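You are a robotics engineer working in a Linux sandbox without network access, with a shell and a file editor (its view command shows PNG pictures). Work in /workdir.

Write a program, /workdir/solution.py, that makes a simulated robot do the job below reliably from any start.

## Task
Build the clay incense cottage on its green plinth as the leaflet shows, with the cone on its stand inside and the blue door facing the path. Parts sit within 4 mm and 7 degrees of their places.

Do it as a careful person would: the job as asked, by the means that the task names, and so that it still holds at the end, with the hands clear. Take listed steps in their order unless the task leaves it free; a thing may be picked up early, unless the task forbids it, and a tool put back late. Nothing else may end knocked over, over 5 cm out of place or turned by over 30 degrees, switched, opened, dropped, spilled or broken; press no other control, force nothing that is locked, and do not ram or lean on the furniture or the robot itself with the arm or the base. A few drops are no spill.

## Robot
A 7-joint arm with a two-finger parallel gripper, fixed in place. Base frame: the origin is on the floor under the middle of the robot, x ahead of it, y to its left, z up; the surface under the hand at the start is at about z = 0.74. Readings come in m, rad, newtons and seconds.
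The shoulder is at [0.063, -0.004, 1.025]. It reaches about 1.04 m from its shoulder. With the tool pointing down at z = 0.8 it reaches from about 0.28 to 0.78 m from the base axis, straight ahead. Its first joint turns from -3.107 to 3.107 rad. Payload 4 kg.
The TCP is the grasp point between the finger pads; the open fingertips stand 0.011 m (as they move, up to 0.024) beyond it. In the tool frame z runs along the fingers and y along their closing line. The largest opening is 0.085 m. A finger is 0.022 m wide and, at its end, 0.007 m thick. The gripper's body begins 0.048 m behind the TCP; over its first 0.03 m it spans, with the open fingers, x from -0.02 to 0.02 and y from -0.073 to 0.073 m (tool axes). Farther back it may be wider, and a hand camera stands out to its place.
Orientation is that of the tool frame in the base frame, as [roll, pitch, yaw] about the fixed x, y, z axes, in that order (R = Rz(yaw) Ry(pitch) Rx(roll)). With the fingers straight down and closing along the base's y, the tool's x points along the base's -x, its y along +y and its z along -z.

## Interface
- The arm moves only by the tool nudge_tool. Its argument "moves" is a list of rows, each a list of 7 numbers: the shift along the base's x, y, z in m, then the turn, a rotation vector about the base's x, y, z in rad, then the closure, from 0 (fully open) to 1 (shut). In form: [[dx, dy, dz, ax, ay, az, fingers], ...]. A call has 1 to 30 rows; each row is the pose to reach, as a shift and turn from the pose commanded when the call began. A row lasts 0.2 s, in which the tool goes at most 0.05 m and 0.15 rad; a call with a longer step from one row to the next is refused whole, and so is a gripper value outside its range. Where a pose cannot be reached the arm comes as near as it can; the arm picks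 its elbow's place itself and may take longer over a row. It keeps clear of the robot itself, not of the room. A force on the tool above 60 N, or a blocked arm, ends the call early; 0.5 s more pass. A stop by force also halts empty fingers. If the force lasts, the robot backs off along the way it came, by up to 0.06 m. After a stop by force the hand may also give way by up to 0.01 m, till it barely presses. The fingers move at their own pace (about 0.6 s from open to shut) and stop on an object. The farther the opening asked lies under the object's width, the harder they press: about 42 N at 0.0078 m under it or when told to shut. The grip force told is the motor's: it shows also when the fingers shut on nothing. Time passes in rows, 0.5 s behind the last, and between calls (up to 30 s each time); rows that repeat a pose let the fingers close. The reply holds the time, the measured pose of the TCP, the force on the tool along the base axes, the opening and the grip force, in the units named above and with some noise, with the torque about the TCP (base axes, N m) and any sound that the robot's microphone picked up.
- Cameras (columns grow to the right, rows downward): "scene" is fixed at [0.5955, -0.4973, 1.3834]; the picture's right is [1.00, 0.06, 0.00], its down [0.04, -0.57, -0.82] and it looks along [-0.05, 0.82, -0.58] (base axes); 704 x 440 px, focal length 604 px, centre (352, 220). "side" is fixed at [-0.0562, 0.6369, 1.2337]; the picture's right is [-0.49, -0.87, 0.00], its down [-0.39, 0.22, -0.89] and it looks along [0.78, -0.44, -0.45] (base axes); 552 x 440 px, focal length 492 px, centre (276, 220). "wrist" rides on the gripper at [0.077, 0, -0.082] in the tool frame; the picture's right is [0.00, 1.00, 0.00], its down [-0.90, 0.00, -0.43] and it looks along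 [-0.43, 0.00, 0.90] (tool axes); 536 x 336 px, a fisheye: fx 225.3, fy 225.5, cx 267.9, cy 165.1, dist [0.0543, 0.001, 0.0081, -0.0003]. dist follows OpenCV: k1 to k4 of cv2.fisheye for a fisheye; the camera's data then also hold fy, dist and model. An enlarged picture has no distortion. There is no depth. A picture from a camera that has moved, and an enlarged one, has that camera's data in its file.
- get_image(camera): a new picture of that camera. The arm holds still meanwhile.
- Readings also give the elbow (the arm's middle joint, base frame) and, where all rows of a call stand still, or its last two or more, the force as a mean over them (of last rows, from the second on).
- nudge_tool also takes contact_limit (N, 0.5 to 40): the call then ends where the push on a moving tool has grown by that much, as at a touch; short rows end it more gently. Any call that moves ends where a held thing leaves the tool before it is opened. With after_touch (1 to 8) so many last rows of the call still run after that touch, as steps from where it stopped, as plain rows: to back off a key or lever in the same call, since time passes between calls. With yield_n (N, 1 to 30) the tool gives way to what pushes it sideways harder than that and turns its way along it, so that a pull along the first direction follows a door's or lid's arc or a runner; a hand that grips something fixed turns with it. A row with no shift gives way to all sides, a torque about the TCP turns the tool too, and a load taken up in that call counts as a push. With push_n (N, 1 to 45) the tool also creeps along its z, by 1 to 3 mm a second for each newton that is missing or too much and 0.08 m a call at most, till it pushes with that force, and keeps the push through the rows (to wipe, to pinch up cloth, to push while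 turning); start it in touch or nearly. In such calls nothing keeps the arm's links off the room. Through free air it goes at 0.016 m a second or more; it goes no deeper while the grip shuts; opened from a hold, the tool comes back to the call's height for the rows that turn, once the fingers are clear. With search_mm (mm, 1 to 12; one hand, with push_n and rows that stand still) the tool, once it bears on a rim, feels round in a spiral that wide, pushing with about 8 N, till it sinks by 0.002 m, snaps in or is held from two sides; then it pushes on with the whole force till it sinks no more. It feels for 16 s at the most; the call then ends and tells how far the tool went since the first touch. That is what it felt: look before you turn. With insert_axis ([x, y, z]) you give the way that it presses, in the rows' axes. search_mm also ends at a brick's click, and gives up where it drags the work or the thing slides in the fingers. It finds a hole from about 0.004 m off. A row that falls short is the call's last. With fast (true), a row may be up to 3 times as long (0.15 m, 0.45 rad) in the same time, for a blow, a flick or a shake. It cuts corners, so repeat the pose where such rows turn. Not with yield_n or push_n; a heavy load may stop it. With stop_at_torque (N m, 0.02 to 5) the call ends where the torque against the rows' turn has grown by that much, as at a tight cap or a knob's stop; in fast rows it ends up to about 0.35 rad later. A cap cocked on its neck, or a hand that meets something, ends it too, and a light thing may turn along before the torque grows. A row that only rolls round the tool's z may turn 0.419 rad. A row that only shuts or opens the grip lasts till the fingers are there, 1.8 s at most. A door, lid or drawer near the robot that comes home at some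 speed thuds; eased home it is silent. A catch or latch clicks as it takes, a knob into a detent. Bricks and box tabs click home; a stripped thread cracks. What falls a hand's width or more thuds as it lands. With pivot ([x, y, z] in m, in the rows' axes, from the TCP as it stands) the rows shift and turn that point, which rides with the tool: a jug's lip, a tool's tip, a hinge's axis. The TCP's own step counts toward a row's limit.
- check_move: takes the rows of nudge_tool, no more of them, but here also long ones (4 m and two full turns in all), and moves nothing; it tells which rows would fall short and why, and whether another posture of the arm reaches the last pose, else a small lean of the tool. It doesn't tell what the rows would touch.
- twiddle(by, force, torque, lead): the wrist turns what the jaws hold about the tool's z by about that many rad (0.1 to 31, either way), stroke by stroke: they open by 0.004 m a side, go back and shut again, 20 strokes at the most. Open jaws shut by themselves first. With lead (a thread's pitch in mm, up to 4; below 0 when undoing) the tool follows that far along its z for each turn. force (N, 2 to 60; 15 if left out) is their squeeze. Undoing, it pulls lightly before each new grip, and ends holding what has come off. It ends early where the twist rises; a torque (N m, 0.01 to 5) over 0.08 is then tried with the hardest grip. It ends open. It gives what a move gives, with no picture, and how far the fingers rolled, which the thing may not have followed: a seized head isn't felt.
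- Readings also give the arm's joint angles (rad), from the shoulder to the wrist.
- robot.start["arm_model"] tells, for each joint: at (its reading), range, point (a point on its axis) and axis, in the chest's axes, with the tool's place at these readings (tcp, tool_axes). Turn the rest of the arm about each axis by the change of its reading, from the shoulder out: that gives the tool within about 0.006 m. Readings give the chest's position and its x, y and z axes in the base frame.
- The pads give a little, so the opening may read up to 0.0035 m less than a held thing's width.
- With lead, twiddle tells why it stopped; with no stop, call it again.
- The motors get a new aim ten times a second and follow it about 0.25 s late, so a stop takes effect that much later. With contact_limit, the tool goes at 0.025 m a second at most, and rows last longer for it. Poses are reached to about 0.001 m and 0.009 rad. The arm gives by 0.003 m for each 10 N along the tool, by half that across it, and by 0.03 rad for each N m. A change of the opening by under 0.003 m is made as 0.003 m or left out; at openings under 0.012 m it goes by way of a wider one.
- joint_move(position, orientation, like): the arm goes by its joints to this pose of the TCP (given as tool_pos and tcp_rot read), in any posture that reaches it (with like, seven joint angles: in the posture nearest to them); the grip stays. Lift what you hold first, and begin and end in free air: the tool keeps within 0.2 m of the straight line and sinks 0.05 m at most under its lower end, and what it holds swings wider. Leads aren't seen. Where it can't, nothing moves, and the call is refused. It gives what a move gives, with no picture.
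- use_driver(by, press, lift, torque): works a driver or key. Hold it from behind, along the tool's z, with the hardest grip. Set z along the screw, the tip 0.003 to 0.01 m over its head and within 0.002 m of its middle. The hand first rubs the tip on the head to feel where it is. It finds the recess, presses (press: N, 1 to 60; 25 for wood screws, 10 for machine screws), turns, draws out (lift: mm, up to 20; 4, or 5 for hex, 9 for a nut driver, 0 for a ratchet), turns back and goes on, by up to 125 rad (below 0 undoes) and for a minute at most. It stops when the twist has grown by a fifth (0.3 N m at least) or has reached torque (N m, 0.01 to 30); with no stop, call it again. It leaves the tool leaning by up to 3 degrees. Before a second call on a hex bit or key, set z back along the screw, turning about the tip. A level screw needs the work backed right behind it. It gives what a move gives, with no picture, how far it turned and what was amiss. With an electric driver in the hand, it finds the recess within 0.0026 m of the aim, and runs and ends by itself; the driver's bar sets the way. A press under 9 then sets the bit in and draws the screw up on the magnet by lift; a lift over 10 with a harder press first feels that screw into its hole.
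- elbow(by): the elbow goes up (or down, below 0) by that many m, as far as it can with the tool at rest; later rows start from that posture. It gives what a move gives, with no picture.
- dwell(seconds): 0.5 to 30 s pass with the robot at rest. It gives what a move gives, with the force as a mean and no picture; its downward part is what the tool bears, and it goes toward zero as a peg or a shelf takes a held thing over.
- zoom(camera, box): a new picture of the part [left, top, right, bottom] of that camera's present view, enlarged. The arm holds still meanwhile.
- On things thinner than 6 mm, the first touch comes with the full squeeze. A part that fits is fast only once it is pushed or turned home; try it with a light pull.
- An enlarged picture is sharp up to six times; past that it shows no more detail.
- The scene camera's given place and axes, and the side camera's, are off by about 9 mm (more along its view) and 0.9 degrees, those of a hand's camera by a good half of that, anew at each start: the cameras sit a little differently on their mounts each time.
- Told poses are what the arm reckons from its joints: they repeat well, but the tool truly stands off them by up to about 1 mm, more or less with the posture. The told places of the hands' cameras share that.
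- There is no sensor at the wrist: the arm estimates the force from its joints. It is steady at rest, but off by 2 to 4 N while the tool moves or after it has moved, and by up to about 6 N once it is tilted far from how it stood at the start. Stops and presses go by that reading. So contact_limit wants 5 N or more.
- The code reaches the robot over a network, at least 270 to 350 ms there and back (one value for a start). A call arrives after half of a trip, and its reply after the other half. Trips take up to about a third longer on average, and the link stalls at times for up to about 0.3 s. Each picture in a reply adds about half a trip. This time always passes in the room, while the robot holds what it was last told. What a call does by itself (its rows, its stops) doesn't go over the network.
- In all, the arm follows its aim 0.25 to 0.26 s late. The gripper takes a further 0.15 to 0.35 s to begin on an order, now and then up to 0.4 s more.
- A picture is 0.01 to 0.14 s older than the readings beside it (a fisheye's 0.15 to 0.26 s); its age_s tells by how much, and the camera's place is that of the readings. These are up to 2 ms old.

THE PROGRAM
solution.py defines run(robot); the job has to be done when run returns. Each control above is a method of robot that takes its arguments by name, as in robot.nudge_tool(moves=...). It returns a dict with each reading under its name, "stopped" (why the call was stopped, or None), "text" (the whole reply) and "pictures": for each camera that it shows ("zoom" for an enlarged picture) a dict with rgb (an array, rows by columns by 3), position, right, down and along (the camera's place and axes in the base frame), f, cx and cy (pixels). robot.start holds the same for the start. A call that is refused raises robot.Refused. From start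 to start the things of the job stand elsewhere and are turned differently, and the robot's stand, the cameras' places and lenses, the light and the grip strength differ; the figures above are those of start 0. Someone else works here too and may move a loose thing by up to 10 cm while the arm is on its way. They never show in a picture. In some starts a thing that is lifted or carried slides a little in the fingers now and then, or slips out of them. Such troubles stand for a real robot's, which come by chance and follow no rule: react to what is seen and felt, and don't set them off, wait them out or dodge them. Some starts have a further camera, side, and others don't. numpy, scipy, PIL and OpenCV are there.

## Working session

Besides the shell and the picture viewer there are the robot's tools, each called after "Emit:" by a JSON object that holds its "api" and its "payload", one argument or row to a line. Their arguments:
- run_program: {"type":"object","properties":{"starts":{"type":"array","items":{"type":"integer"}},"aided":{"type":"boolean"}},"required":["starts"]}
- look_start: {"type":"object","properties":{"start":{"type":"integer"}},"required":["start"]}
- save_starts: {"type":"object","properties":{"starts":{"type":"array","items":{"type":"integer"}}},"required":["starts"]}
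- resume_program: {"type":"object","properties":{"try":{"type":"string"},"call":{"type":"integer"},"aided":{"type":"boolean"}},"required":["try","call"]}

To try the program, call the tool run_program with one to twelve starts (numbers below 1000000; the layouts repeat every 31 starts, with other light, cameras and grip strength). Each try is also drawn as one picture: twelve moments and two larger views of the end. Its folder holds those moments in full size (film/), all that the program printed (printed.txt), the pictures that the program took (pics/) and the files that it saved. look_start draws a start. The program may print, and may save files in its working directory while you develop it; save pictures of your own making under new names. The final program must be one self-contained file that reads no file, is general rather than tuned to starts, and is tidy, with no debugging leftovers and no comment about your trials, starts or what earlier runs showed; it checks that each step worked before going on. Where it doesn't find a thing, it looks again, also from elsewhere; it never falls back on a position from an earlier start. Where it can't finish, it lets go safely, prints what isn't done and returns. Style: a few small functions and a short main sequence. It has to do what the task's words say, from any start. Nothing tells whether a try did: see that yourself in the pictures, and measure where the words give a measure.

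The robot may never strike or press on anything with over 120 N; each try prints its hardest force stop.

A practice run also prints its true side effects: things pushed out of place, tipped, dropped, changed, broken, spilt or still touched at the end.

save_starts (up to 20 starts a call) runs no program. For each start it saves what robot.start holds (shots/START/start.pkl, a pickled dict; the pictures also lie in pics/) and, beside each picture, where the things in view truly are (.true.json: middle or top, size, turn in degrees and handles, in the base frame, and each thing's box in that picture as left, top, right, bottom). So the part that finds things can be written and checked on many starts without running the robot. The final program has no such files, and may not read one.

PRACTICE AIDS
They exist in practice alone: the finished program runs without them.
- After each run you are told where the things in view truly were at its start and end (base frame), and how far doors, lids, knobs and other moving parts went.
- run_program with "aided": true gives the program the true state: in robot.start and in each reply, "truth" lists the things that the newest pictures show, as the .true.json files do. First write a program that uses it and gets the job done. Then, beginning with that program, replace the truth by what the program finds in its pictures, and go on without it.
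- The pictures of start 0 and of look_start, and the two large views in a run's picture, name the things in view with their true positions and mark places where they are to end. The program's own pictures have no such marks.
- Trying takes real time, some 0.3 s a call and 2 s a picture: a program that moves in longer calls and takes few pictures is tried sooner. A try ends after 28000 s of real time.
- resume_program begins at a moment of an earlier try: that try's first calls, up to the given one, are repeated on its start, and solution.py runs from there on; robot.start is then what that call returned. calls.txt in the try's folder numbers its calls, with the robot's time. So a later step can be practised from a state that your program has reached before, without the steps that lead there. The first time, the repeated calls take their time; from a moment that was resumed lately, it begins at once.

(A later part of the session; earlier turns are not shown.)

```bash
cd /workdir && wc -l src/*.py && cat src/a_geom.py src/b_shapes.py
```

```text
   80 src/a_geom.py
   89 src/b_shapes.py
  276 src/c_see.py
  245 src/d_arm.py
   75 src/e_eye.py
   64 src/f_plan.py
  287 src/g_build.py
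   95 src/z_dev.py
 1211 total
"""Builds the clay incense cottage on its plinth, guided by the wrist camera."""
from contextlib import suppress
from dataclasses import dataclass
from functools import cache, cached_property, partial
from itertools import combinations, product

import cv2
import numpy as np
from scipy.ndimage import gaussian_filter1d, map_coordinates
from scipy.optimize import least_squares
from scipy.spatial import ConvexHull
from scipy.spatial.transform import Rotation

MM = 0.001
UP = np.array([0.0, 0.0, 1.0])
inverse, norm = np.linalg.inv, np.linalg.norm


class Trouble(Exception):
    """A step went wrong; the message says how."""


# ---------------------------------------------------------------- geometry

def pose(shift=(0, 0, 0), turn=(0, 0, 0)):
    """4 x 4 pose from a shift and a rotation vector."""
    out = np.eye(4)
    out[:3, :3] = Rotation.from_rotvec(turn).as_matrix()
    out[:3, 3] = shift
    return out


def upright(x, y, z, yaw=0.0):
    return pose((x, y, z), (0, 0, yaw))


def lifted(frame, by):
    return pose(by * UP) @ frame


def apply(frame, points):
    return np.asarray(points) @ frame[:3, :3].T + frame[:3, 3]


def turn_between(start, goal):
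    """The rotation vector, in base axes, that turns start into goal."""
    return Rotation.from_matrix(goal[:3, :3] @ start[:3, :3].T).as_rotvec()


def wrap(angle, period=2 * np.pi):
    return (angle + period / 2) % period - period / 2


def angles(count, period=2 * np.pi):
    return np.arange(count) * period / count


def disc(radius, z, x=0.0, y=0.0):
    """Rim points of a level disc; sizes in mm."""
    return np.array([(x + radius * np.cos(a), y + radius * np.sin(a), z) for a in angles(32)]) * MM


def plate(half_x, half_y, z, x=0.0, y=0.0, corner=0.0):
    """Rim points of a level rectangle with cut corners; sizes in mm."""
    cuts = {(corner, 0.0), (0.0, corner), (0.3 * corner, 0.3 * corner)}
    return np.array([(x + i * (half_x - u), y + j * (half_y - v), z)
                     for i in (-1, 1) for j in (-1, 1) for u, v in sorted(cuts)]) * MM


def solid(*sections):
    return np.vstack(sections)


def faces_of(points):
    """Planes of the convex hull, as rows of outward normal and offset."""
    return np.unique(ConvexHull(points).equations.round(6), axis=0)


def outside_by(faces, points):
    return (points @ faces[:, :-1].T + faces[:, -1]).max(1)


# ---------------------------------------------------------------- the kit
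# A part's origin is the middle of its foot. The plinth's is the middle of its round hole,
# level with its top, and its path runs toward -y.

class Shape:
    """Convex pieces of one colour."""

    def __init__(self, colour, *pieces):
        self.colour, self.pieces, self.points = colour, pieces, np.vstack(pieces)
        self.middle = (self.points.min(0) + self.points.max(0)) / 2
        self.radius = norm(self.points - self.middle, axis=1).max()

    @cached_property
    def faces(self):
        return [faces_of(piece) for piece in self.pieces]

    def resting(self, roll=0.0, floor=0.0):
        """Its pose, rolled about x, over a spot of the table."""
        rolled = pose(turn=(roll, 0, 0)) @ pose(-self.middle)
        return lifted(rolled, floor - apply(rolled, self.points)[:, 2].min())


@dataclass
class Grip:
    spins: np.ndarray  # the ways round the part's axis
    width: float       # between the pads
    tip: float         # the fingertips stay this far above the foot
    drop: float = 0.0  # the part is let go this far above its seat
    lean: float = -1.6  # the hand leans no farther back than this, so that the camera sees past the part


@dataclass(eq=False)
class Kind:
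    name: str
    shape: Shape
    rests: list        # (pose over a spot of the table, the turn after which it looks the same)
    grips: tuple = ()
    sink: float = 0.0  # how deep it goes into its seat
    turns: int = 1     # ways it fits its seat
    mark: Shape = None  # points of another colour that tell it from its like, or which way it faces
    top: Shape = None  # what shows best of it while it stands


def round_part(name, shape, width, tip, sink, roll):
    return Kind(name, shape, [(shape.resting(), 0), (shape.resting(roll), 2 * np.pi)],
                [Grip(angles(24), width * MM, tip * MM)], sink * MM, 24)


def wall(name, shape, colour, height):
    """It stands or leans in its slot, or lies. It is taken by its faces, or else by its edges."""
    rests = [(shape.resting(0, 5 * MM), np.pi), (shape.resting(0.45, 5 * MM), 2 * np.pi),
             (shape.resting(np.pi / 2), 2 * np.pi)]
    grips = [Grip(angles(2), 6 * MM, 30 * MM),
             Grip(angles(2) + np.pi / 2, np.ptp(shape.points[:, 0]), 44 * MM, drop=28 * MM)]
    mark = Shape(colour, *(plate(6, 0, height + z) for z in (-6, 0, 6)))
    return Kind(name, shape, rests, grips, 68 * MM, 2, mark, Shape("bright", shape.points[shape.points[:, 2] > 0]))


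def standing(name, shape, period, **rest):
    return Kind(name, shape, [(shape.resting(), period)], **rest)


SOCKETS = [(x, y) for x in (-42, 42) for y in (-34, 34)]
HOLES = Shape("hole", *(plate(10.7, 10.7, -2.3, x, y) for x, y in SOCKETS), disc(17, -2.3))
LONG_WALL, SHORT_WALL = (Shape("white", solid(plate(half, 2.9, 0), plate(half, 2.9, 65.3))) for half in (35.6, 27.6))
POST_SHAPE = Shape("brown", solid(plate(5.5, 5.5, 0), plate(5.5, 5.5, 79.4)), *(
    solid(*(plate(h, h, z, x, y, 1.5) for h, z in ((2.2, 0), (3.2, 1.5), (3.2, 78), (2.2, 79.4))))
    for x, y in product((-6.7, 6.7), repeat=2)))

PLINTH = standing("plinth", Shape("green", solid(plate(80, 75, -18, 0, -10, 4), plate(80, 75, -1, 0, -10, 4))),
                  2 * np.pi, mark=Shape("white", plate(4, 1, 1, 0, -49), plate(3, 1, 1, 5, -63), plate(2, 1, 1, -2, -75)))
BLOCK = standing("drying block", Shape("beech", solid(plate(85, 44, 0), plate(85, 44, 18))), np.pi)
LEAFLET = standing("leaflet", Shape("white", solid(plate(210, 96, 0), plate(210, 4, 265, 0, 92))), 2 * np.pi)
STAND = round_part("stand", Shape("blue", solid(disc(14.5, 0), disc(16, 2), disc(16, 22.5), disc(14, 25))),
                   32, 15, 12, np.pi / 2)
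CONE = round_part("cone", Shape("purple", solid(disc(8.1, 0), disc(7.5, 17), disc(2.4, 30.3))), 16, 9, 6, 1.6)
CHIMNEY = round_part("chimney", Shape("orange", solid(disc(8.1, 0), disc(8.1, 24)),
                                      solid(disc(10.4, 24), disc(10.4, 28.5), disc(9.6, 29.3))), 21, 12, 8, 1.48)
POST = Kind("post", POST_SHAPE, [(POST_SHAPE.resting(), np.pi / 2), (POST_SHAPE.resting(np.pi / 2), np.pi)],
            [Grip(angles(4), 20 * MM, 40 * MM)], 12 * MM, 4)
ROUND_WALL = wall("round window wall", LONG_WALL, "red", 38)
SQUARE_WALL = wall("square window wall", SHORT_WALL, "yellow", 38)
DOOR_WALL = wall("door wall", LONG_WALL, "blue", 28)
ROOF = standing("roof", Shape("red", solid(plate(60.5, 52.4, 0), plate(60.5, 52.4, 14), plate(13.5, 13.5, 55)),
                              solid(plate(14, 14, 50), plate(14, 14, 77.5))),
                np.pi, grips=[Grip(angles(4), 28 * MM, 58 * MM, lean=0.0)], sink=8 * MM, turns=2)
LOOSE = [PLINTH, BLOCK, STAND, CONE, POST, ROUND_WALL, SQUARE_WALL, DOOR_WALL, ROOF, CHIMNEY]
```

```bash
cd /workdir && cat src/c_see.py src/d_arm.py
```

```text
# ---------------------------------------------------------------- seeing
# Colours are told by log(R/G), log(B/G) and log brightness, each less that of the table's wood.
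# A score is above 0 where a pixel has the colour.

COLOURS = {
    "hole": lambda red, blue, light: [-3 * light],
    "green": lambda red, blue, light: [4 * (-red - 0.22), 4 * (0.2 - blue)],
    "blue": lambda red, blue, light: [5 * (-red - 0.22), 5 * (blue - 0.33)],
    "purple": lambda red, blue, light: [4 * (red - 0.1), 4 * (blue - 0.3)],
    "brown": lambda red, blue, light: [9 * (red - 0.13 + 0.1 * np.minimum(-0.25 - light, 0)),
                                       9 * (0.5 - red), 9 * (0.1 - blue), 9 * (blue + 0.35)],
    "orange": lambda red, blue, light: [5 * (red - 0.3), 5 * (-blue - 0.3 * red - 0.08)],
    "yellow": lambda red, blue, light: [5 * (0.4 - red), 5 * red, 5 * (-blue - 0.3)],
    "red": lambda red, blue, light: [5 * (red - 0.4), 5 * (blue + 0.4 * red - 0.03), 5 * (0.3 - blue)],
    "white": lambda red, blue, light: [12 * (0.7 * blue - 0.3 * red - 0.055), 12 * (0.4 - blue),
                                       12 * (red + 0.3), 12 * (0.05 - red), 2 * (light + 1.1)],
    "bright": lambda red, blue, light: [12 * (blue - 0.5 * abs(red + 0.1) + 0.25 * light - 0.16), 12 * (0.4 - blue)],
    "paper": lambda red, blue, light: [20 * (blue - 0.04), 20 * (0.17 - blue), 20 * (-red - 0.03), 5 * (light + 0.15)],
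    "beech": lambda red, blue, light: [25 * (-blue - 0.04), 12 * (red + 0.1), 12 * (0.2 - red), 4 * (light + 0.6)],
}


def camera_pose(picture):
    axes = np.c_[picture["right"], picture["down"], picture["along"]]
    return pose(picture["position"], Rotation.from_matrix(axes).as_rotvec())


class View:
    """A picture without distortion of the ball of some radius round a target."""

    def __init__(self, picture, eye, target, radius):
        self.eye, self.target, self.radius, self.told = eye, target, radius, camera_pose(picture)
        self.f, self.centre = picture["f"], np.array([picture["cx"], picture["cy"]]) - 0.5
        self.size = np.array(picture["rgb"].shape[1::-1])
        log = np.log(cv2.GaussianBlur(picture["rgb"].astype(np.float32), (0, 0), 1.0) + 8)
        self.tones = np.dstack([log[..., 0] - log[..., 1], log[..., 2] - log[..., 1], log.mean(2)])
        self.scores = {}

    @property
    def camera(self):
        return self.told @ self.eye.mount

    def score(self, colour):
        if colour not in self.scores:
            score = np.minimum.reduce(COLOURS[colour](*np.moveaxis(self.tones - self.eye.wood, 2, 0)))
            self.scores[colour] = score if colour == "hole" else np.clip(score, -1, 1)
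        return self.scores[colour]

    def project(self, points):
        local = (points - self.camera[:3, 3]) @ self.camera[:3, :3]
        return local[..., :2] / np.maximum(local[..., 2:], 0.01) * self.f + self.centre

    def on_level(self, pixel, z):
        """Where the ray through a pixel meets the level z."""
        ray = self.camera[:3, :3] @ np.r_[(pixel - self.centre) / self.f, 1]
        return self.camera[:3, 3] + ray * (z - self.camera[2, 3]) / min(ray[2], -0.01)

    def scale(self, points):
        """Pixels to the metre at these points."""
        return self.f / np.maximum((points - self.camera[:3, 3]) @ self.camera[:3, 2], 0.01)

    def shows(self, colour, points, beyond=0.0):
        """From 0 to 1, whether the picture has the colour at each point."""
        pixels = np.rint(self.project(points)).astype(int)
        within = np.clip(pixels, 0, self.size - 1)
        shown = np.clip(0.5 + self.score(colour)[within[..., 1], within[..., 0]], 0, 1)
        return np.where((pixels == within).all(-1), shown, beyond)


@dataclass(eq=False)
class Thing:
    kind: Kind
    place: np.ndarray
    match: float = 1.0

    @property
    def middle(self):
        return apply(self.place, self.kind.shape.middle)

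    @property
    def stands(self):
        return self.place[2, 2] > 0.99

    @property
    def looks(self):
        """The shape that the camera is to look for."""
        return self.kind.top if self.kind.top and self.stands else self.kind.shape

    def distance(self, points):
        local = apply(inverse(self.place), points)
        return min(outside_by(faces, local).min() for faces in self.kind.shape.faces)

    def is_like(self, other):
        """Whether both could be the same thing, seen twice."""
        return (self.kind.shape.colour == other.kind.shape.colour
                and min(self.distance(other.middle[None]), other.distance(self.middle[None])) < 14 * MM)


def distinct(things):
    """The best match of each group of like things."""
    kept = []
    for thing in sorted(things, key=lambda t: -t.match):
        if not any(thing.is_like(other) for other in kept):
            kept.append(thing)
    return kept


def grown(mask, by):
    return cv2.dilate(mask, np.ones((2 * by + 1, 2 * by + 1), np.uint8))


def patches(view, colour):
    """Masks of the patches of a colour round the view's target, but for those set in white."""
    scale = view.scale(view.target)
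    mask = cv2.morphologyEx(np.uint8(view.score(colour) > 0), cv2.MORPH_OPEN, np.ones((3, 3), np.uint8))
    _, labels, stats, middles = cv2.connectedComponentsWithStats(mask)
    for i in 1 + np.flatnonzero(stats[1:, cv2.CC_STAT_AREA] > (9 * MM * scale) ** 2):
        off = norm(view.on_level(middles[i], view.target[2]) - view.target)
        if off < 0.88 * view.radius and stats[i, 2:4].max() < 0.35 * scale:
            patch = np.uint8(labels == i)
            round_it = grown(patch, int(14 * MM * scale)) > grown(patch, int(3 * MM * scale))
            if (view.score("white")[round_it] > 0).sum() <= 0.5 * round_it.sum():
                yield patch


def overlay(view, patch, thing):
    """Shifts a thing till its silhouette covers the patch best; its match tells how well, up to 1."""
    pieces = [view.project(apply(thing.place, piece)) for piece in thing.looks.pieces]
    rim = int(6 * MM * view.scale(thing.middle)) + 1
    corner = np.floor(np.vstack(pieces).min(0)) - rim
    size = (np.vstack(pieces).max(0) - corner).astype(int) + rim + 2
    figure = np.zeros(size[::-1], np.uint8)
    for pixels in pieces:
        cv2.fillConvexPoly(figure, cv2.convexHull(np.int32((pixels - corner) * 8)), 1, shift=3)
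    box = np.array(cv2.boundingRect(patch)).reshape(2, 2)
    play = np.maximum(box[1] - size + 2 * rim, 0) // 2 + rim
    first = box[0] + (box[1] - size) // 2 - play
    area = cv2.warpAffine(patch, np.c_[np.eye(2), -first], tuple((size + 2 * play).tolist()), flags=cv2.INTER_NEAREST)
    inside, near = (cv2.matchTemplate(area, m, cv2.TM_CCORR) for m in (figure, grown(figure, rim)))
    _, match, _, best = cv2.minMaxLoc(inside / (figure.sum() + near - inside))
    anchor = apply(thing.place, thing.looks.middle)
    place = pose(view.on_level(view.project(anchor) + first + best - corner, anchor[2]) - anchor) @ thing.place
    if thing.kind.mark:
        match += 0.2 * view.shows(thing.kind.mark.colour, apply(place, thing.kind.mark.points)).mean()
    return Thing(thing.kind, place, match)


def guesses(view, patch, kind, rest, period):
    """A kind, resting in one way where the patch is, at each turn that looks different."""
    left, top, width, height = cv2.boundingRect(patch)
    level = apply(rest, Thing(kind, rest).looks.middle)[2]
    x, y, _ = view.on_level(np.array([left + width / 2, top + height / 2]), level)
    return [Thing(kind, upright(x, y, 0, yaw) @ rest) for yaw in angles(int(period / 0.13) + 1, period)]


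def find_things(view, kinds, floor, colour=None):
    """For each patch in the view, each of the kinds that could make it, in each way of resting on the floor."""
    found, masks = [], cache(lambda name: list(patches(view, name)))
    for kind in kinds:
        for patch in masks(colour or (kind.top or kind.shape).colour):
            if 0.1 < np.sqrt(patch.sum()) / (2 * kind.shape.radius * view.scale(view.target)) < 1.1:
                for rest, period in kind.rests:
                    tries = guesses(view, patch, kind, lifted(rest, floor), period)
                    found.append(max((overlay(view, patch, guess) for guess in tries), key=lambda t: t.match))
    return [thing for thing in found if thing.match > 0.55]


def sheets(view):
    """A score that is 1 within the outlines of large stretches of paper, print and all, and -1 elsewhere."""
    score = np.full(view.size[::-1], -1.0)
    mask = cv2.morphologyEx(np.uint8(view.score("paper") > 0.4), cv2.MORPH_OPEN, np.ones((3, 3), np.uint8))
    for rim in cv2.findContours(mask, cv2.RETR_EXTERNAL, cv2.CHAIN_APPROX_SIMPLE)[0]:
        if cv2.contourArea(rim) > (0.05 * view.scale(view.target)) ** 2:
            cv2.fillConvexPoly(score, cv2.convexHull(rim), 1.0)
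    return score


def leaflet_match(views, spots, yaw, margin):
    """For a leaflet at each spot, the share of paper on its face less that before and beside it."""
    def paper(xs, zs, ahead=0):
        points = np.array([(x, 0.7 * z - 96 - ahead, z) for x in xs for z in zs]) * MM
        points = spots[:, None] + apply(upright(0, 0, 0, yaw), points)
        shown = np.array([view.shows("sheet", points, np.nan) for view in views])
        return (np.nansum(shown, 0) / (np.isfinite(shown).sum(0) + 0.1)).mean(1)

    across = np.linspace(margin - 210, 210 - margin, 9)
    return (paper(across, (margin, 60, 120)) - paper(across, [0], margin)
            - paper((-210 - margin, 210 + margin), (margin, 30, 50)))


def find_leaflet(views):
    """The leaflet, sought in ever finer steps; None if the views don't show it."""
    for view in views:
        view.scores["sheet"] = sheets(view)
    spot = np.mean([view.target for view in views], 0)
    yaw = np.arctan2(spot[1], spot[0]) - np.pi / 2
    for reach, swing, count, margin in ((0.6, 1.1, 41, 25), (0.08, 0.12, 17, 12), (0.015, 0.03, 9, 6)):
        steps, yaws = np.linspace(-reach, reach, count), yaw + np.linspace(-swing, swing, count // 2 + 1)
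        spots = np.array(list(product(steps, steps, [0]))) + spot
        matches = np.array([leaflet_match(views, spots, trial, margin) for trial in yaws])
        yaw, spot = yaws[matches.max(1).argmax()], spots[matches.max(0).argmax()]
    return Thing(LEAFLET, upright(*spot, yaw), matches.max()) if matches.max() > 0.3 else None


def outline(view, shape, place):
    """Points along a shape's outline in a view, in its own axes, and the outward normals in the picture."""
    hulls = []
    for piece in shape.pieces:
        pixels = view.project(apply(place, piece))
        order = cv2.convexHull(pixels.astype(np.float32), returnPoints=False)[:, 0]
        side = np.roll(pixels[order], -1, 0) - pixels[order]
        length = np.maximum(norm(side, axis=1), 1e-6)
        hulls.append((piece[order], pixels[order], np.c_[side[:, 1], -side[:, 0]] / length[:, None], length))
    points, normals = [], []
    for corners, _, sides, length in hulls:
        ends = np.cumsum(length)
        along = np.arange(3, ends[-1], max(6, ends[-1] / 200))
        i = np.searchsorted(ends, along)
        ahead = corners[(i + 1) % len(ends)]
        points.append(ahead + (corners[i] - ahead) * ((ends[i] - along) / length[i])[:, None])
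        normals.append(sides[i])
    points, normals = np.vstack(points), np.vstack(normals)
    outside = view.project(apply(place, points)) + 2 * normals
    keep = ((outside > 4) & (outside < view.size - 5)).all(1)
    for _, pixels, sides, _ in hulls:
        keep &= ((outside[:, None] - pixels) * sides).sum(2).max(1) > 0
    return points[keep], normals[keep]


def find_edges(view, shape, place, reach):
    """The picture's edges within reach of a shape's outline, and the share of it that has one."""
    points, normals = outline(view, shape, place)
    span = min(reach * view.scale(apply(place, shape.middle)), 100)
    steps = np.arange(-span - 3, span + 3, 0.5)
    lines = view.project(apply(place, points))[:, None] + normals[:, None] * steps[:, None]
    profile = map_coordinates(view.score(shape.colour), (lines[..., 1], lines[..., 0]), order=1, mode="nearest")
    drop = -10 * gaussian_filter1d(profile, 2, axis=1, order=1, mode="nearest")
    best = (drop * (1 - 0.3 * (steps / steps[0]) ** 2)).argmax(1)
    rows = np.arange(len(best))
    good = (drop[rows, best] > 0.4) & (abs(steps[best]) <= span + 0.5)
    return points[good], lines[rows, best][good], normals[good], good.sum() / (len(good) + 1)


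def misfit(view, place, edges):
    """How far, in m, the edges lie from the outline."""
    world = apply(place, edges[0])
    return ((view.project(world) - edges[1]) * edges[2]).sum(1) / view.scale(world)


def slack(x=0, y=0, z=0, roll=0, pitch=0, yaw=0):
    """How far a pose may be off, in mm and degrees."""
    return np.r_[np.array([x, y, z]) * MM, np.radians([roll, pitch, yaw])]


FLAT, FREE = slack(20, 20, yaw=20), slack(20, 20, 20, 20, 20, 20)


def fit(views, shape, place, freedom=FLAT, reaches=(4, 2, 1, 0.8)):
    """Moves a shape onto its edges in the views. Gives its pose and the share of its outline that is met."""
    middle = apply(place, shape.middle)
    centred = pose(-middle) @ place

    def moved(x):
        return pose(middle + x[:3] * freedom[:3], x[3:] * freedom[3:]) @ centred

    def errors(x, found, reach):
        off = np.concatenate([misfit(view, moved(x), edges) for view, edges in zip(views, found)]) / (0.2 * reach * MM)
        return np.r_[np.sign(off) * np.sqrt(np.log1p(off ** 2)), x]

    step = np.zeros(6)
    for reach in reaches:
        found = [find_edges(view, shape, moved(step), reach * MM) for view in views]
        step = least_squares(errors, step, args=(found, reach), max_nfev=15).x
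    return moved(step), np.mean([find_edges(view, shape, moved(step), 0.6 * MM)[3] for view in views])


# ---------------------------------------------------------------- the table and what stands on it

class Bench:
    """The things seen so far. Those built in are kept in the plinth's axes."""

    def __init__(self):
        self.table = 0.74
        self.plinth = self.leaflet = None
        self.loose, self.built = [], []
        self.cleared = []  # spots of the table that parts have been taken from
        self.lost = []     # where a part has just been lost

    def on_plinth(self, thing):
        return Thing(thing.kind, self.plinth.place @ thing.place)

    def screens(self):
        return [self.on_plinth(thing) for thing in self.built] + [self.leaflet] * bool(self.leaflet)

    def obstacles(self):
        things = self.screens() + self.loose
        return [thing for thing in things if thing.kind is not PLINTH] + [self.plinth] if self.plinth else things

    def like(self, kind, near=None):
        """The loose things that could be of this kind, the likeliest first."""
        things = [thing for thing in self.loose if thing.kind.shape.colour == kind.shape.colour]
        if near is None:
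            return sorted(things, key=lambda thing: (thing.kind is not kind, -thing.match))
        return sorted((thing for thing in things if norm((thing.middle - near)[:2]) < 0.14),
                      key=lambda thing: (thing.kind is not kind, norm((thing.middle - near)[:2])))

    def in_sight(self, view, thing):
        line = np.linspace(thing.middle, view.camera[:3, 3], 60)
        return all(screen.distance(line) > 5 * MM for screen in self.screens())

    def is_gone(self, view, thing):
        inner = apply(thing.place, 0.7 * thing.looks.points + 0.3 * thing.looks.middle)
        return self.in_sight(view, thing) and view.shows(thing.looks.colour, inner, 1.0).mean() < 0.2

    def update(self, views):
        """Notes the loose things that the views show and forgets those that have gone."""
        found = [thing for view in views for thing in distinct(find_things(view, LOOSE, self.table))
                 if self.in_sight(view, thing)]
        self.loose = distinct(found) + [thing for thing in self.loose if not any(map(thing.is_like, found))
                                        and not any(self.is_gone(view, thing) for view in views)]


def clearance(points, things):
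    """How far the points keep from the things, up to 30 mm."""
    least = 30 * MM
    for thing in things:
        near = points[norm(points - thing.middle, axis=1) < thing.kind.shape.radius + least]
        least = min(least, thing.distance(near)) if len(near) else least
    return least


# ---------------------------------------------------------------- moving

FULL_OPENING = 0.085
PLAY = 0.014       # the fingers open this much wider than a part
SLIDE = 0.04       # a held part may hang this much lower than it was gripped
DOWN = pose(turn=(np.pi, 0, 0))


def fingertip(opening):
    """How far the fingertips stand beyond the TCP."""
    return np.sqrt(0.0575 ** 2 - (opening / 2 - 0.0055) ** 2) - 0.033


def struts(*sections):
    """Points all through the hull of these sections."""
    ends = np.array(list(combinations(solid(*sections), 2)))
    points = np.vstack(np.linspace(ends[:, 0], ends[:, 1], 9))
    return points[np.unique(np.rint(points / (4 * MM)), axis=0, return_index=True)[1]]


@cache
def hand_points(opening):
    """The fingers, the gripper's body, the wrist and its camera, in tool axes."""
    half, tip = opening / MM / 2, fingertip(opening) / MM
    pieces = [(plate(20, 43, -48), plate(37.5, 43, -65), plate(37.5, 43, -140)),
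              (plate(47, 47, -140, corner=27), plate(47, 47, -300, corner=27)),
              (plate(22, 20, -73, 82), plate(22, 20, -117, 82)),
              (plate(25, 47, -140, 60), plate(25, 47, -170, 60)),
              (plate(14, 18, -62, -50), plate(14, 18, -114, -50))]
    for side in (-1, 1):
        pad, joint = side * (half + 4), plate(16, 8, tip - 48, 0, side * (half + 24))
        pieces += [(plate(11, 4, tip, 0, pad), plate(11, 4, tip - 37, 0, pad)),
                   (plate(13.5, 4, tip - 18, 0, pad), joint),
                   (joint, plate(20, 25, -68, 0, side * 43), plate(20, 25, -85, 0, side * 43))]
    return np.vstack([struts(*piece) for piece in pieces])


def hand_pose(point, yaw, lean=0.0):
    """Tool pointing down with its camera toward yaw; a lean tips the fingers that way."""
    return upright(*point, yaw) @ pose(turn=(0, -lean, 0)) @ DOWN


def split(tool):
    """A tool pose as its tilt from straight down (a rotation vector) and its yaw."""
    axis = np.array([tool[1, 2], -tool[0, 2], 0])
    tilt = axis / max(norm(axis), 1e-9) * np.arccos(np.clip(-tool[2, 2], -1, 1))
    level = pose(turn=-tilt) @ tool
    return tilt, np.arctan2(level[1, 0], level[0, 0])


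def between(start, goal, step):
    """Poses along the straight way to goal, at most a step apart."""
    shift, turn = goal[:3, 3] - start[:3, 3], turn_between(start, goal)
    count = int(max(norm(shift) / step, norm(turn) / 0.13)) + 1
    return [pose(start[:3, 3] + shift * t, turn * t) @ pose(-start[:3, 3]) @ start
            for t in np.linspace(0, 1, count + 1)[1:]]


class Arm:
    """Absolute moves, clear of the things on the bench, on top of the robot's relative ones."""

    def __init__(self, robot, bench):
        self.robot, self.bench = robot, bench
        model = robot.start["arm_model"]
        joints = np.array(model["point"])
        self.shoulder = np.array(robot.start["chest position"]) + [*joints[0, :2], joints[1, 2]]
        self.hand_length = norm(joints[5] - model["tcp"])
        self.upper, self.lower = norm(joints[[3, 5]] - joints[[1, 3]], axis=1)
        self.bend_limit = model["range"][5][1] - 0.05
        self.asked_opening = FULL_OPENING
        self.held = self.source = None  # the part in the hand, in tool axes, and as it was found
        self.read(robot.start)
        self.aim = self.now

    def read(self, reply):
        self.now = pose(reply["tool_pos"], Rotation.from_euler("xyz", reply["tcp_rot"]).as_rotvec())
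        self.opening, self.swivel, self.roll = reply["opening"], reply["joint angles"][0], reply["joint angles"][6]

    def bearing(self, point):
        return np.arctan2(point[1] - self.shoulder[1], point[0] - self.shoulder[0])

    def twist(self, tool):
        """Roughly what the last joint reads at this pose."""
        return wrap(split(tool)[1] - self.bearing(tool[:3, 3] - self.hand_length * tool[:3, 2]))

    def overreach(self, tool):
        """Above 0 where the elbow would have to be straight or the wrist bent to its end; in m."""
        wrist = tool[:3, 3] - self.hand_length * tool[:3, 2] - self.shoulder
        distance = norm(wrist)
        cosine = (self.lower ** 2 + distance ** 2 - self.upper ** 2) / (2 * self.lower * distance)
        slope = np.arcsin(wrist[2] / distance) - np.arccos(np.clip(cosine, -1, 1))
        forearm = np.r_[np.cos(slope) * wrist[:2] / norm(wrist[:2]), np.sin(slope)]
        bend = np.arccos(np.clip(forearm @ tool[:3, 2], -1, 1))
        return max(distance - self.upper - self.lower + 7 * MM, 0.1 * (bend - self.bend_limit))

    def in_reach(self, tool, pivot=None):
        """The pose, tipped outward about the pivot as little as brings it within reach."""
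        pivot = tool[:3, 3] if pivot is None else pivot
        bearing = self.bearing(pivot)
        for _ in range(60):
            beyond = self.overreach(tool)
            if beyond <= 0:
                break
            turn = (beyond + MM) * np.array([np.sin(bearing), -np.cos(bearing), 0])
            tool = pose(pivot, turn) @ pose(-pivot) @ tool
        return tool

    def holding(self, place, height):
        """The tool's pose that holds the part this high over a place."""
        place = lifted(place, height)
        return self.in_reach(place @ inverse(self.held.place), place[:3, 3])

    def is_free(self, tool, things):
        """Whether the hand and what it holds pass well over the standing parts and clear of these things."""
        points = apply(tool, hand_points(round(self.opening, 2)))
        if self.held:
            load = apply(tool @ self.held.place, self.held.kind.shape.points)
            points = np.vstack([points, load, load - (SLIDE - 15 * MM) * UP])
        return points[:, 2].min() > self.bench.table + 0.1 and clearance(points, things) > 20 * MM

    def follow(self, way, step=0.045, **options):
        """Goes through the poses. Tells whether a touch ended the move; any other stop is trouble."""
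        rows = [row for start, goal in zip([self.aim] + way, way) for row in between(start, goal, step)]
        closure = float(np.clip(1 - self.asked_opening / FULL_OPENING, 0, 1))
        for first in range(0, len(rows), 30):
            batch = rows[first:first + 30]
            reply = self.robot.nudge_tool(moves=[
                [*(row[:3, 3] - self.aim[:3, 3]).tolist(), *turn_between(self.aim, row).tolist(), closure]
                for row in batch], **options)
            self.read(reply)
            stopped = reply["stopped"] or "out of reach" in reply["text"]
            self.aim = self.now if stopped else batch[-1]
            if self.held and (self.opening < 2.5 * MM or "left the tool" in str(stopped)):
                self.bench.lost, self.held = [self.now[:3, 3]], None
                raise Trouble("it slipped out of the fingers")
            if "as much as was asked" in str(stopped):
                return True
            if stopped:
                raise Trouble(reply["stopped"] or "a pose was out of reach")
        return False

    def settle(self, goal):
        """Comes to rest at a pose nearby, as exactly as the joints allow."""
        for _ in range(4):
            self.follow([goal, goal], step=10 * MM)
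            if norm(self.now[:2, 3] - goal[:2, 3]) < 0.5 * MM:
                return
            self.aim = self.now

    def set_opening(self, opening):
        self.asked_opening = opening
        self.follow([self.aim])

    def let_go(self):
        self.held = None
        self.set_opening(min(self.opening + PLAY, FULL_OPENING))

    def crossing(self, goal, height):
        """Poses from over the tool to over goal, at least this high, that never wind the wrist past its end."""
        (tilt0, yaw0), (tilt1, yaw1) = split(self.aim), split(goal)
        swing = self.twist(goal) - self.roll - wrap(self.twist(self.aim) - self.roll)
        swing += wrap(self.bearing(goal[:3, 3]) - self.bearing(self.aim[:3, 3]))
        swing += wrap(yaw1 - yaw0 - swing)
        first, last = (np.maximum(tool[:3, 3], [-np.inf, -np.inf, height]) for tool in (self.aim, goal))
        count = int(max(norm(last - first) / 0.038, (abs(swing) + norm(tilt1 - tilt0)) / 0.115)) + 1
        for t in np.linspace(0, 1, count + 1):
            yield self.in_reach(pose(first + (last - first) * t, tilt0 + (tilt1 - tilt0) * t)
                                @ hand_pose((0, 0, 0), yaw0 + swing * t))

    def travel(self, goal):
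        """Goes up as far as the way is free, across, and down to goal."""
        things = self.bench.obstacles()
        for height in np.arange(min(self.aim[2, 3], goal[2, 3]), 1.25, 0.01):
            if all(self.is_free(tool, things) for tool in self.crossing(goal, height)):
                way = list(self.crossing(goal, height))
                way = between(self.aim, way[0], 0.03) + way[1:] + between(way[-1], goal, 0.03)
                return self.follow([self.in_reach(tool) for tool in way] + [goal])
        raise Trouble("there is no free way for the hand")

    def square_up(self):
        """Turns the shoulder to face the hand, high over the table, if it faces away."""
        bearing = self.bearing(self.now[:3, 3])
        if abs(wrap(self.swivel - bearing)) > 1.2:
            self.follow([self.in_reach(lifted(self.aim, max(self.bench.table + 0.42 - self.aim[2, 3], 0)))])
            tool = self.in_reach(upright(0, 0, 0, bearing) @ hand_pose((0.45, 0, self.aim[2, 3]), 0, 0.2))
            self.read(self.robot.joint_move(position=tool[:3, 3].tolist(), like=[bearing, 0.2, 0, 1.3, 0, 1.5, 0],
                                            orientation=Rotation.from_matrix(tool[:3, :3]).as_euler("xyz").tolist()))
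            self.aim = self.now
```

```bash
cd /workdir && cat src/e_eye.py src/f_plan.py
```

```text
# ---------------------------------------------------------------- the wrist camera

class Eye:
    """Takes enlarged wrist pictures, corrected for how the camera sits on its mount."""

    def __init__(self, robot, arm):
        self.robot, self.arm = robot, arm
        self.lens = robot.start["pictures"]["wrist"]
        self.told = inverse(arm.now) @ camera_pose(self.lens)
        self.mount = np.eye(4)
        self.wood = np.array([0.16, -0.25, 4.9])
        self.swing = 0.0  # turns the looks, to see past a shadow or a neighbour

    def shoot(self, target, radius):
        """A view of the ball of this radius round the target."""
        local = apply(inverse(self.arm.now @ self.told @ self.mount), target)
        angle = np.arctan2(norm(local[:2]), local[2])
        middle = local[:2] / (norm(local[:2]) + 1e-9) * angle * (1 + self.lens["dist"][0] * angle ** 2)
        middle = middle * self.lens["f"] + [self.lens["cx"], self.lens["cy"]]
        half = self.lens["f"] * np.arctan(radius / norm(local))
        size = np.array(self.lens["rgb"].shape[1::-1])
        box = np.r_[np.clip(middle - half, 0, size - 20), np.clip(middle + half, 20, size)]
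        return View(self.robot.zoom(camera="wrist", box=box.tolist())["pictures"]["zoom"], self, target, radius)

    def look(self, target, radius, yaw=None, height=None, lean=0.0, aside=0.0):
        """Brings the camera over the target, as near the height as is free, and shoots."""
        yaw = self.arm.bearing(target) + self.swing if yaw is None else yaw
        height = height or max(3 * radius, 0.13)
        tool = hand_pose((0, 0, 0), yaw, max(lean, np.arctan(radius / height) - 0.33))
        tool[:3, 3] = target + aside * tool[:3, 1] - tool[:3, :3] @ (self.told @ self.mount)[:3, 3]
        things = self.arm.bench.obstacles()
        goals = (self.arm.in_reach(lifted(tool, h), target) for h in np.arange(height, 0.55, 0.01))
        goal = next((goal for goal in goals if self.arm.is_free(goal, things)), None)
        if goal is None:
            raise Trouble("there is no free place to look from")
        self.arm.travel(goal)
        self.arm.follow([goal])
        return self.shoot(target, radius)

    def learn_wood(self, views):
        tones = np.vstack([view.tones[::6, ::6].reshape(-1, 3) for view in views])
        for _ in range(3):
            self.wood = np.median(tones[(abs(tones - self.wood) < [0.06, 0.06, 0.3]).all(1)], 0)

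    def calibrate(self, plinth):
        """Finds the mount's error from five looks at the plinth, and gives the plinth's true place."""
        bearing, side = self.arm.bearing(plinth.middle), np.copysign(1.6, self.arm.roll)
        views = [self.look(plinth.middle, 0.12, bearing + twist, height, lean) for twist, height, lean in
                 ((side, 0.22, 0), (0, 0.21, 0), (0, 0.23, 0.55), (0, 0.36, 0.3), (-side, 0.22, 0))]
        guessed = [distinct(find_things(view, [PLINTH], self.arm.bench.table)) for view in views]
        if not all(guessed):
            raise Trouble("the plinth is not where it was seen")
        seen = [fit([view], HOLES, guess[0].place, slack(20, 20, 20, yaw=20), (8, 5, 3, 1.5))[0]
                for view, guess in zip(views, guessed)]

        def place(x):
            self.mount = pose(x[:3], x[3:6])
            return seen[1] @ upright(*x[6:])

        def errors(x, found, reach):
            frame = place(x)
            return np.concatenate([misfit(view, frame, edges) / (0.2 * reach * MM)
                                   for view, edges in zip(views, found)] + [x[:6] / 0.01])

        x, frames = np.zeros(10), seen
        for reach in (1.5, 1.5, 1, 0.8):
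            found = [find_edges(view, HOLES, frame, reach * MM) for view, frame in zip(views, frames)]
            x = least_squares(errors, x, args=(found, reach), loss="soft_l1", x_scale=MM).x
            frames = [place(x)] * len(views)
        if np.sort([find_edges(view, HOLES, frames[0], 0.7 * MM)[3] for view in views])[0] < 0.6:
            self.mount = np.eye(4)
            raise Trouble("the looks at the plinth do not agree")
        return Thing(PLINTH, frames[0])


# ---------------------------------------------------------------- choosing a grip

HOVER = 30 * MM  # the hand pauses this far over a grip


@dataclass
class Plan:
    grip: Grip
    tool: np.ndarray  # in the part's axes
    seat: np.ndarray


def grip_pose(part, grip, spin, lean, floor):
    """The tool's pose for a grip, raised to keep the fingertips off the floor; None if it then misses the part."""
    pads, tip = grip.tip + 11 * MM * abs(np.sin(lean)) + 10 * MM * np.cos(lean), fingertip(grip.width)
    tool = part.place @ hand_pose((0, 0, pads), spin, lean) @ pose((0, 0, 10 * MM - tip))
    rise = max(floor + MM - apply(tool, plate(11, grip.width / MM / 2 + 8, tip / MM))[:, 2].min(), 0)
    return lifted(tool, rise) if rise < 16 * MM and tool[2, 2] < -0.6 else None


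def awkwardness(arm, tool, rise, tipping):
    """What it costs to work at this pose and straight over it; infinite where the arm can't."""
    beyond = max(arm.overreach(lifted(tool, rise)), 0)
    if beyond > tipping or abs(arm.twist(tool)) > 2.4 or tool[2, 2] > -0.6:
        return np.inf
    return np.arccos(-tool[2, 2].clip(-1, 1)) ** 2 + 0.02 * abs(arm.twist(tool)) + 15 * beyond


def tightness(tool, grip, things, table):
    """What it costs to bring the open hand down to this pose; infinite where it would touch."""
    points = apply(tool, hand_points(grip.width + PLAY))
    gap = clearance(np.vstack([points + rise * UP for rise in (0, 0.015, HOVER)]), things)
    return 50 * max(12 * MM - gap, 0) if min(gap, points[:, 2].min() - table + 2 * MM) > 2 * MM else np.inf


def plan_grip(arm, part, seats):
    """The easiest grip that takes the part from where it rests to one of the seats, or None."""
    kind, table = part.kind, arm.bench.table
    things = [thing for thing in arm.bench.obstacles() if not thing.is_like(part)]
    floor = max(apply(part.place, kind.shape.points)[:, 2].min(), table)
    tipping = 0.04 if kind.sink > 0.05 else 0.0
    options = []
    for grip in kind.grips:
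        for spin, lean in product(grip.spins, np.arange(grip.lean, 1.65, 0.1)):
            pick = grip_pose(part, grip, spin, lean, floor)
            cost = np.inf if pick is None else awkwardness(arm, pick, HOVER, tipping / 2) + 100 * grip.drop
            for seat in seats if cost < np.inf else ():
                put = lifted(seat @ inverse(part.place) @ pick, grip.drop)
                options.append((cost + awkwardness(arm, put, kind.sink + 10 * MM - grip.drop, tipping),
                                Plan(grip, inverse(part.place) @ pick, seat), (pick, put)))
    best, least, costs = None, np.inf, {}
    for cost, plan, tools in sorted(options, key=lambda option: option[0]):
        if cost >= least:
            break
        for tool in tools:
            key = tuple(tool.round(3).flat)
            if cost < least and key not in costs:
                costs[key] = tightness(tool, plan.grip, things, table)
            cost += costs.get(key, np.inf)
        if cost < least:
            best, least = plan, cost
    return best
```

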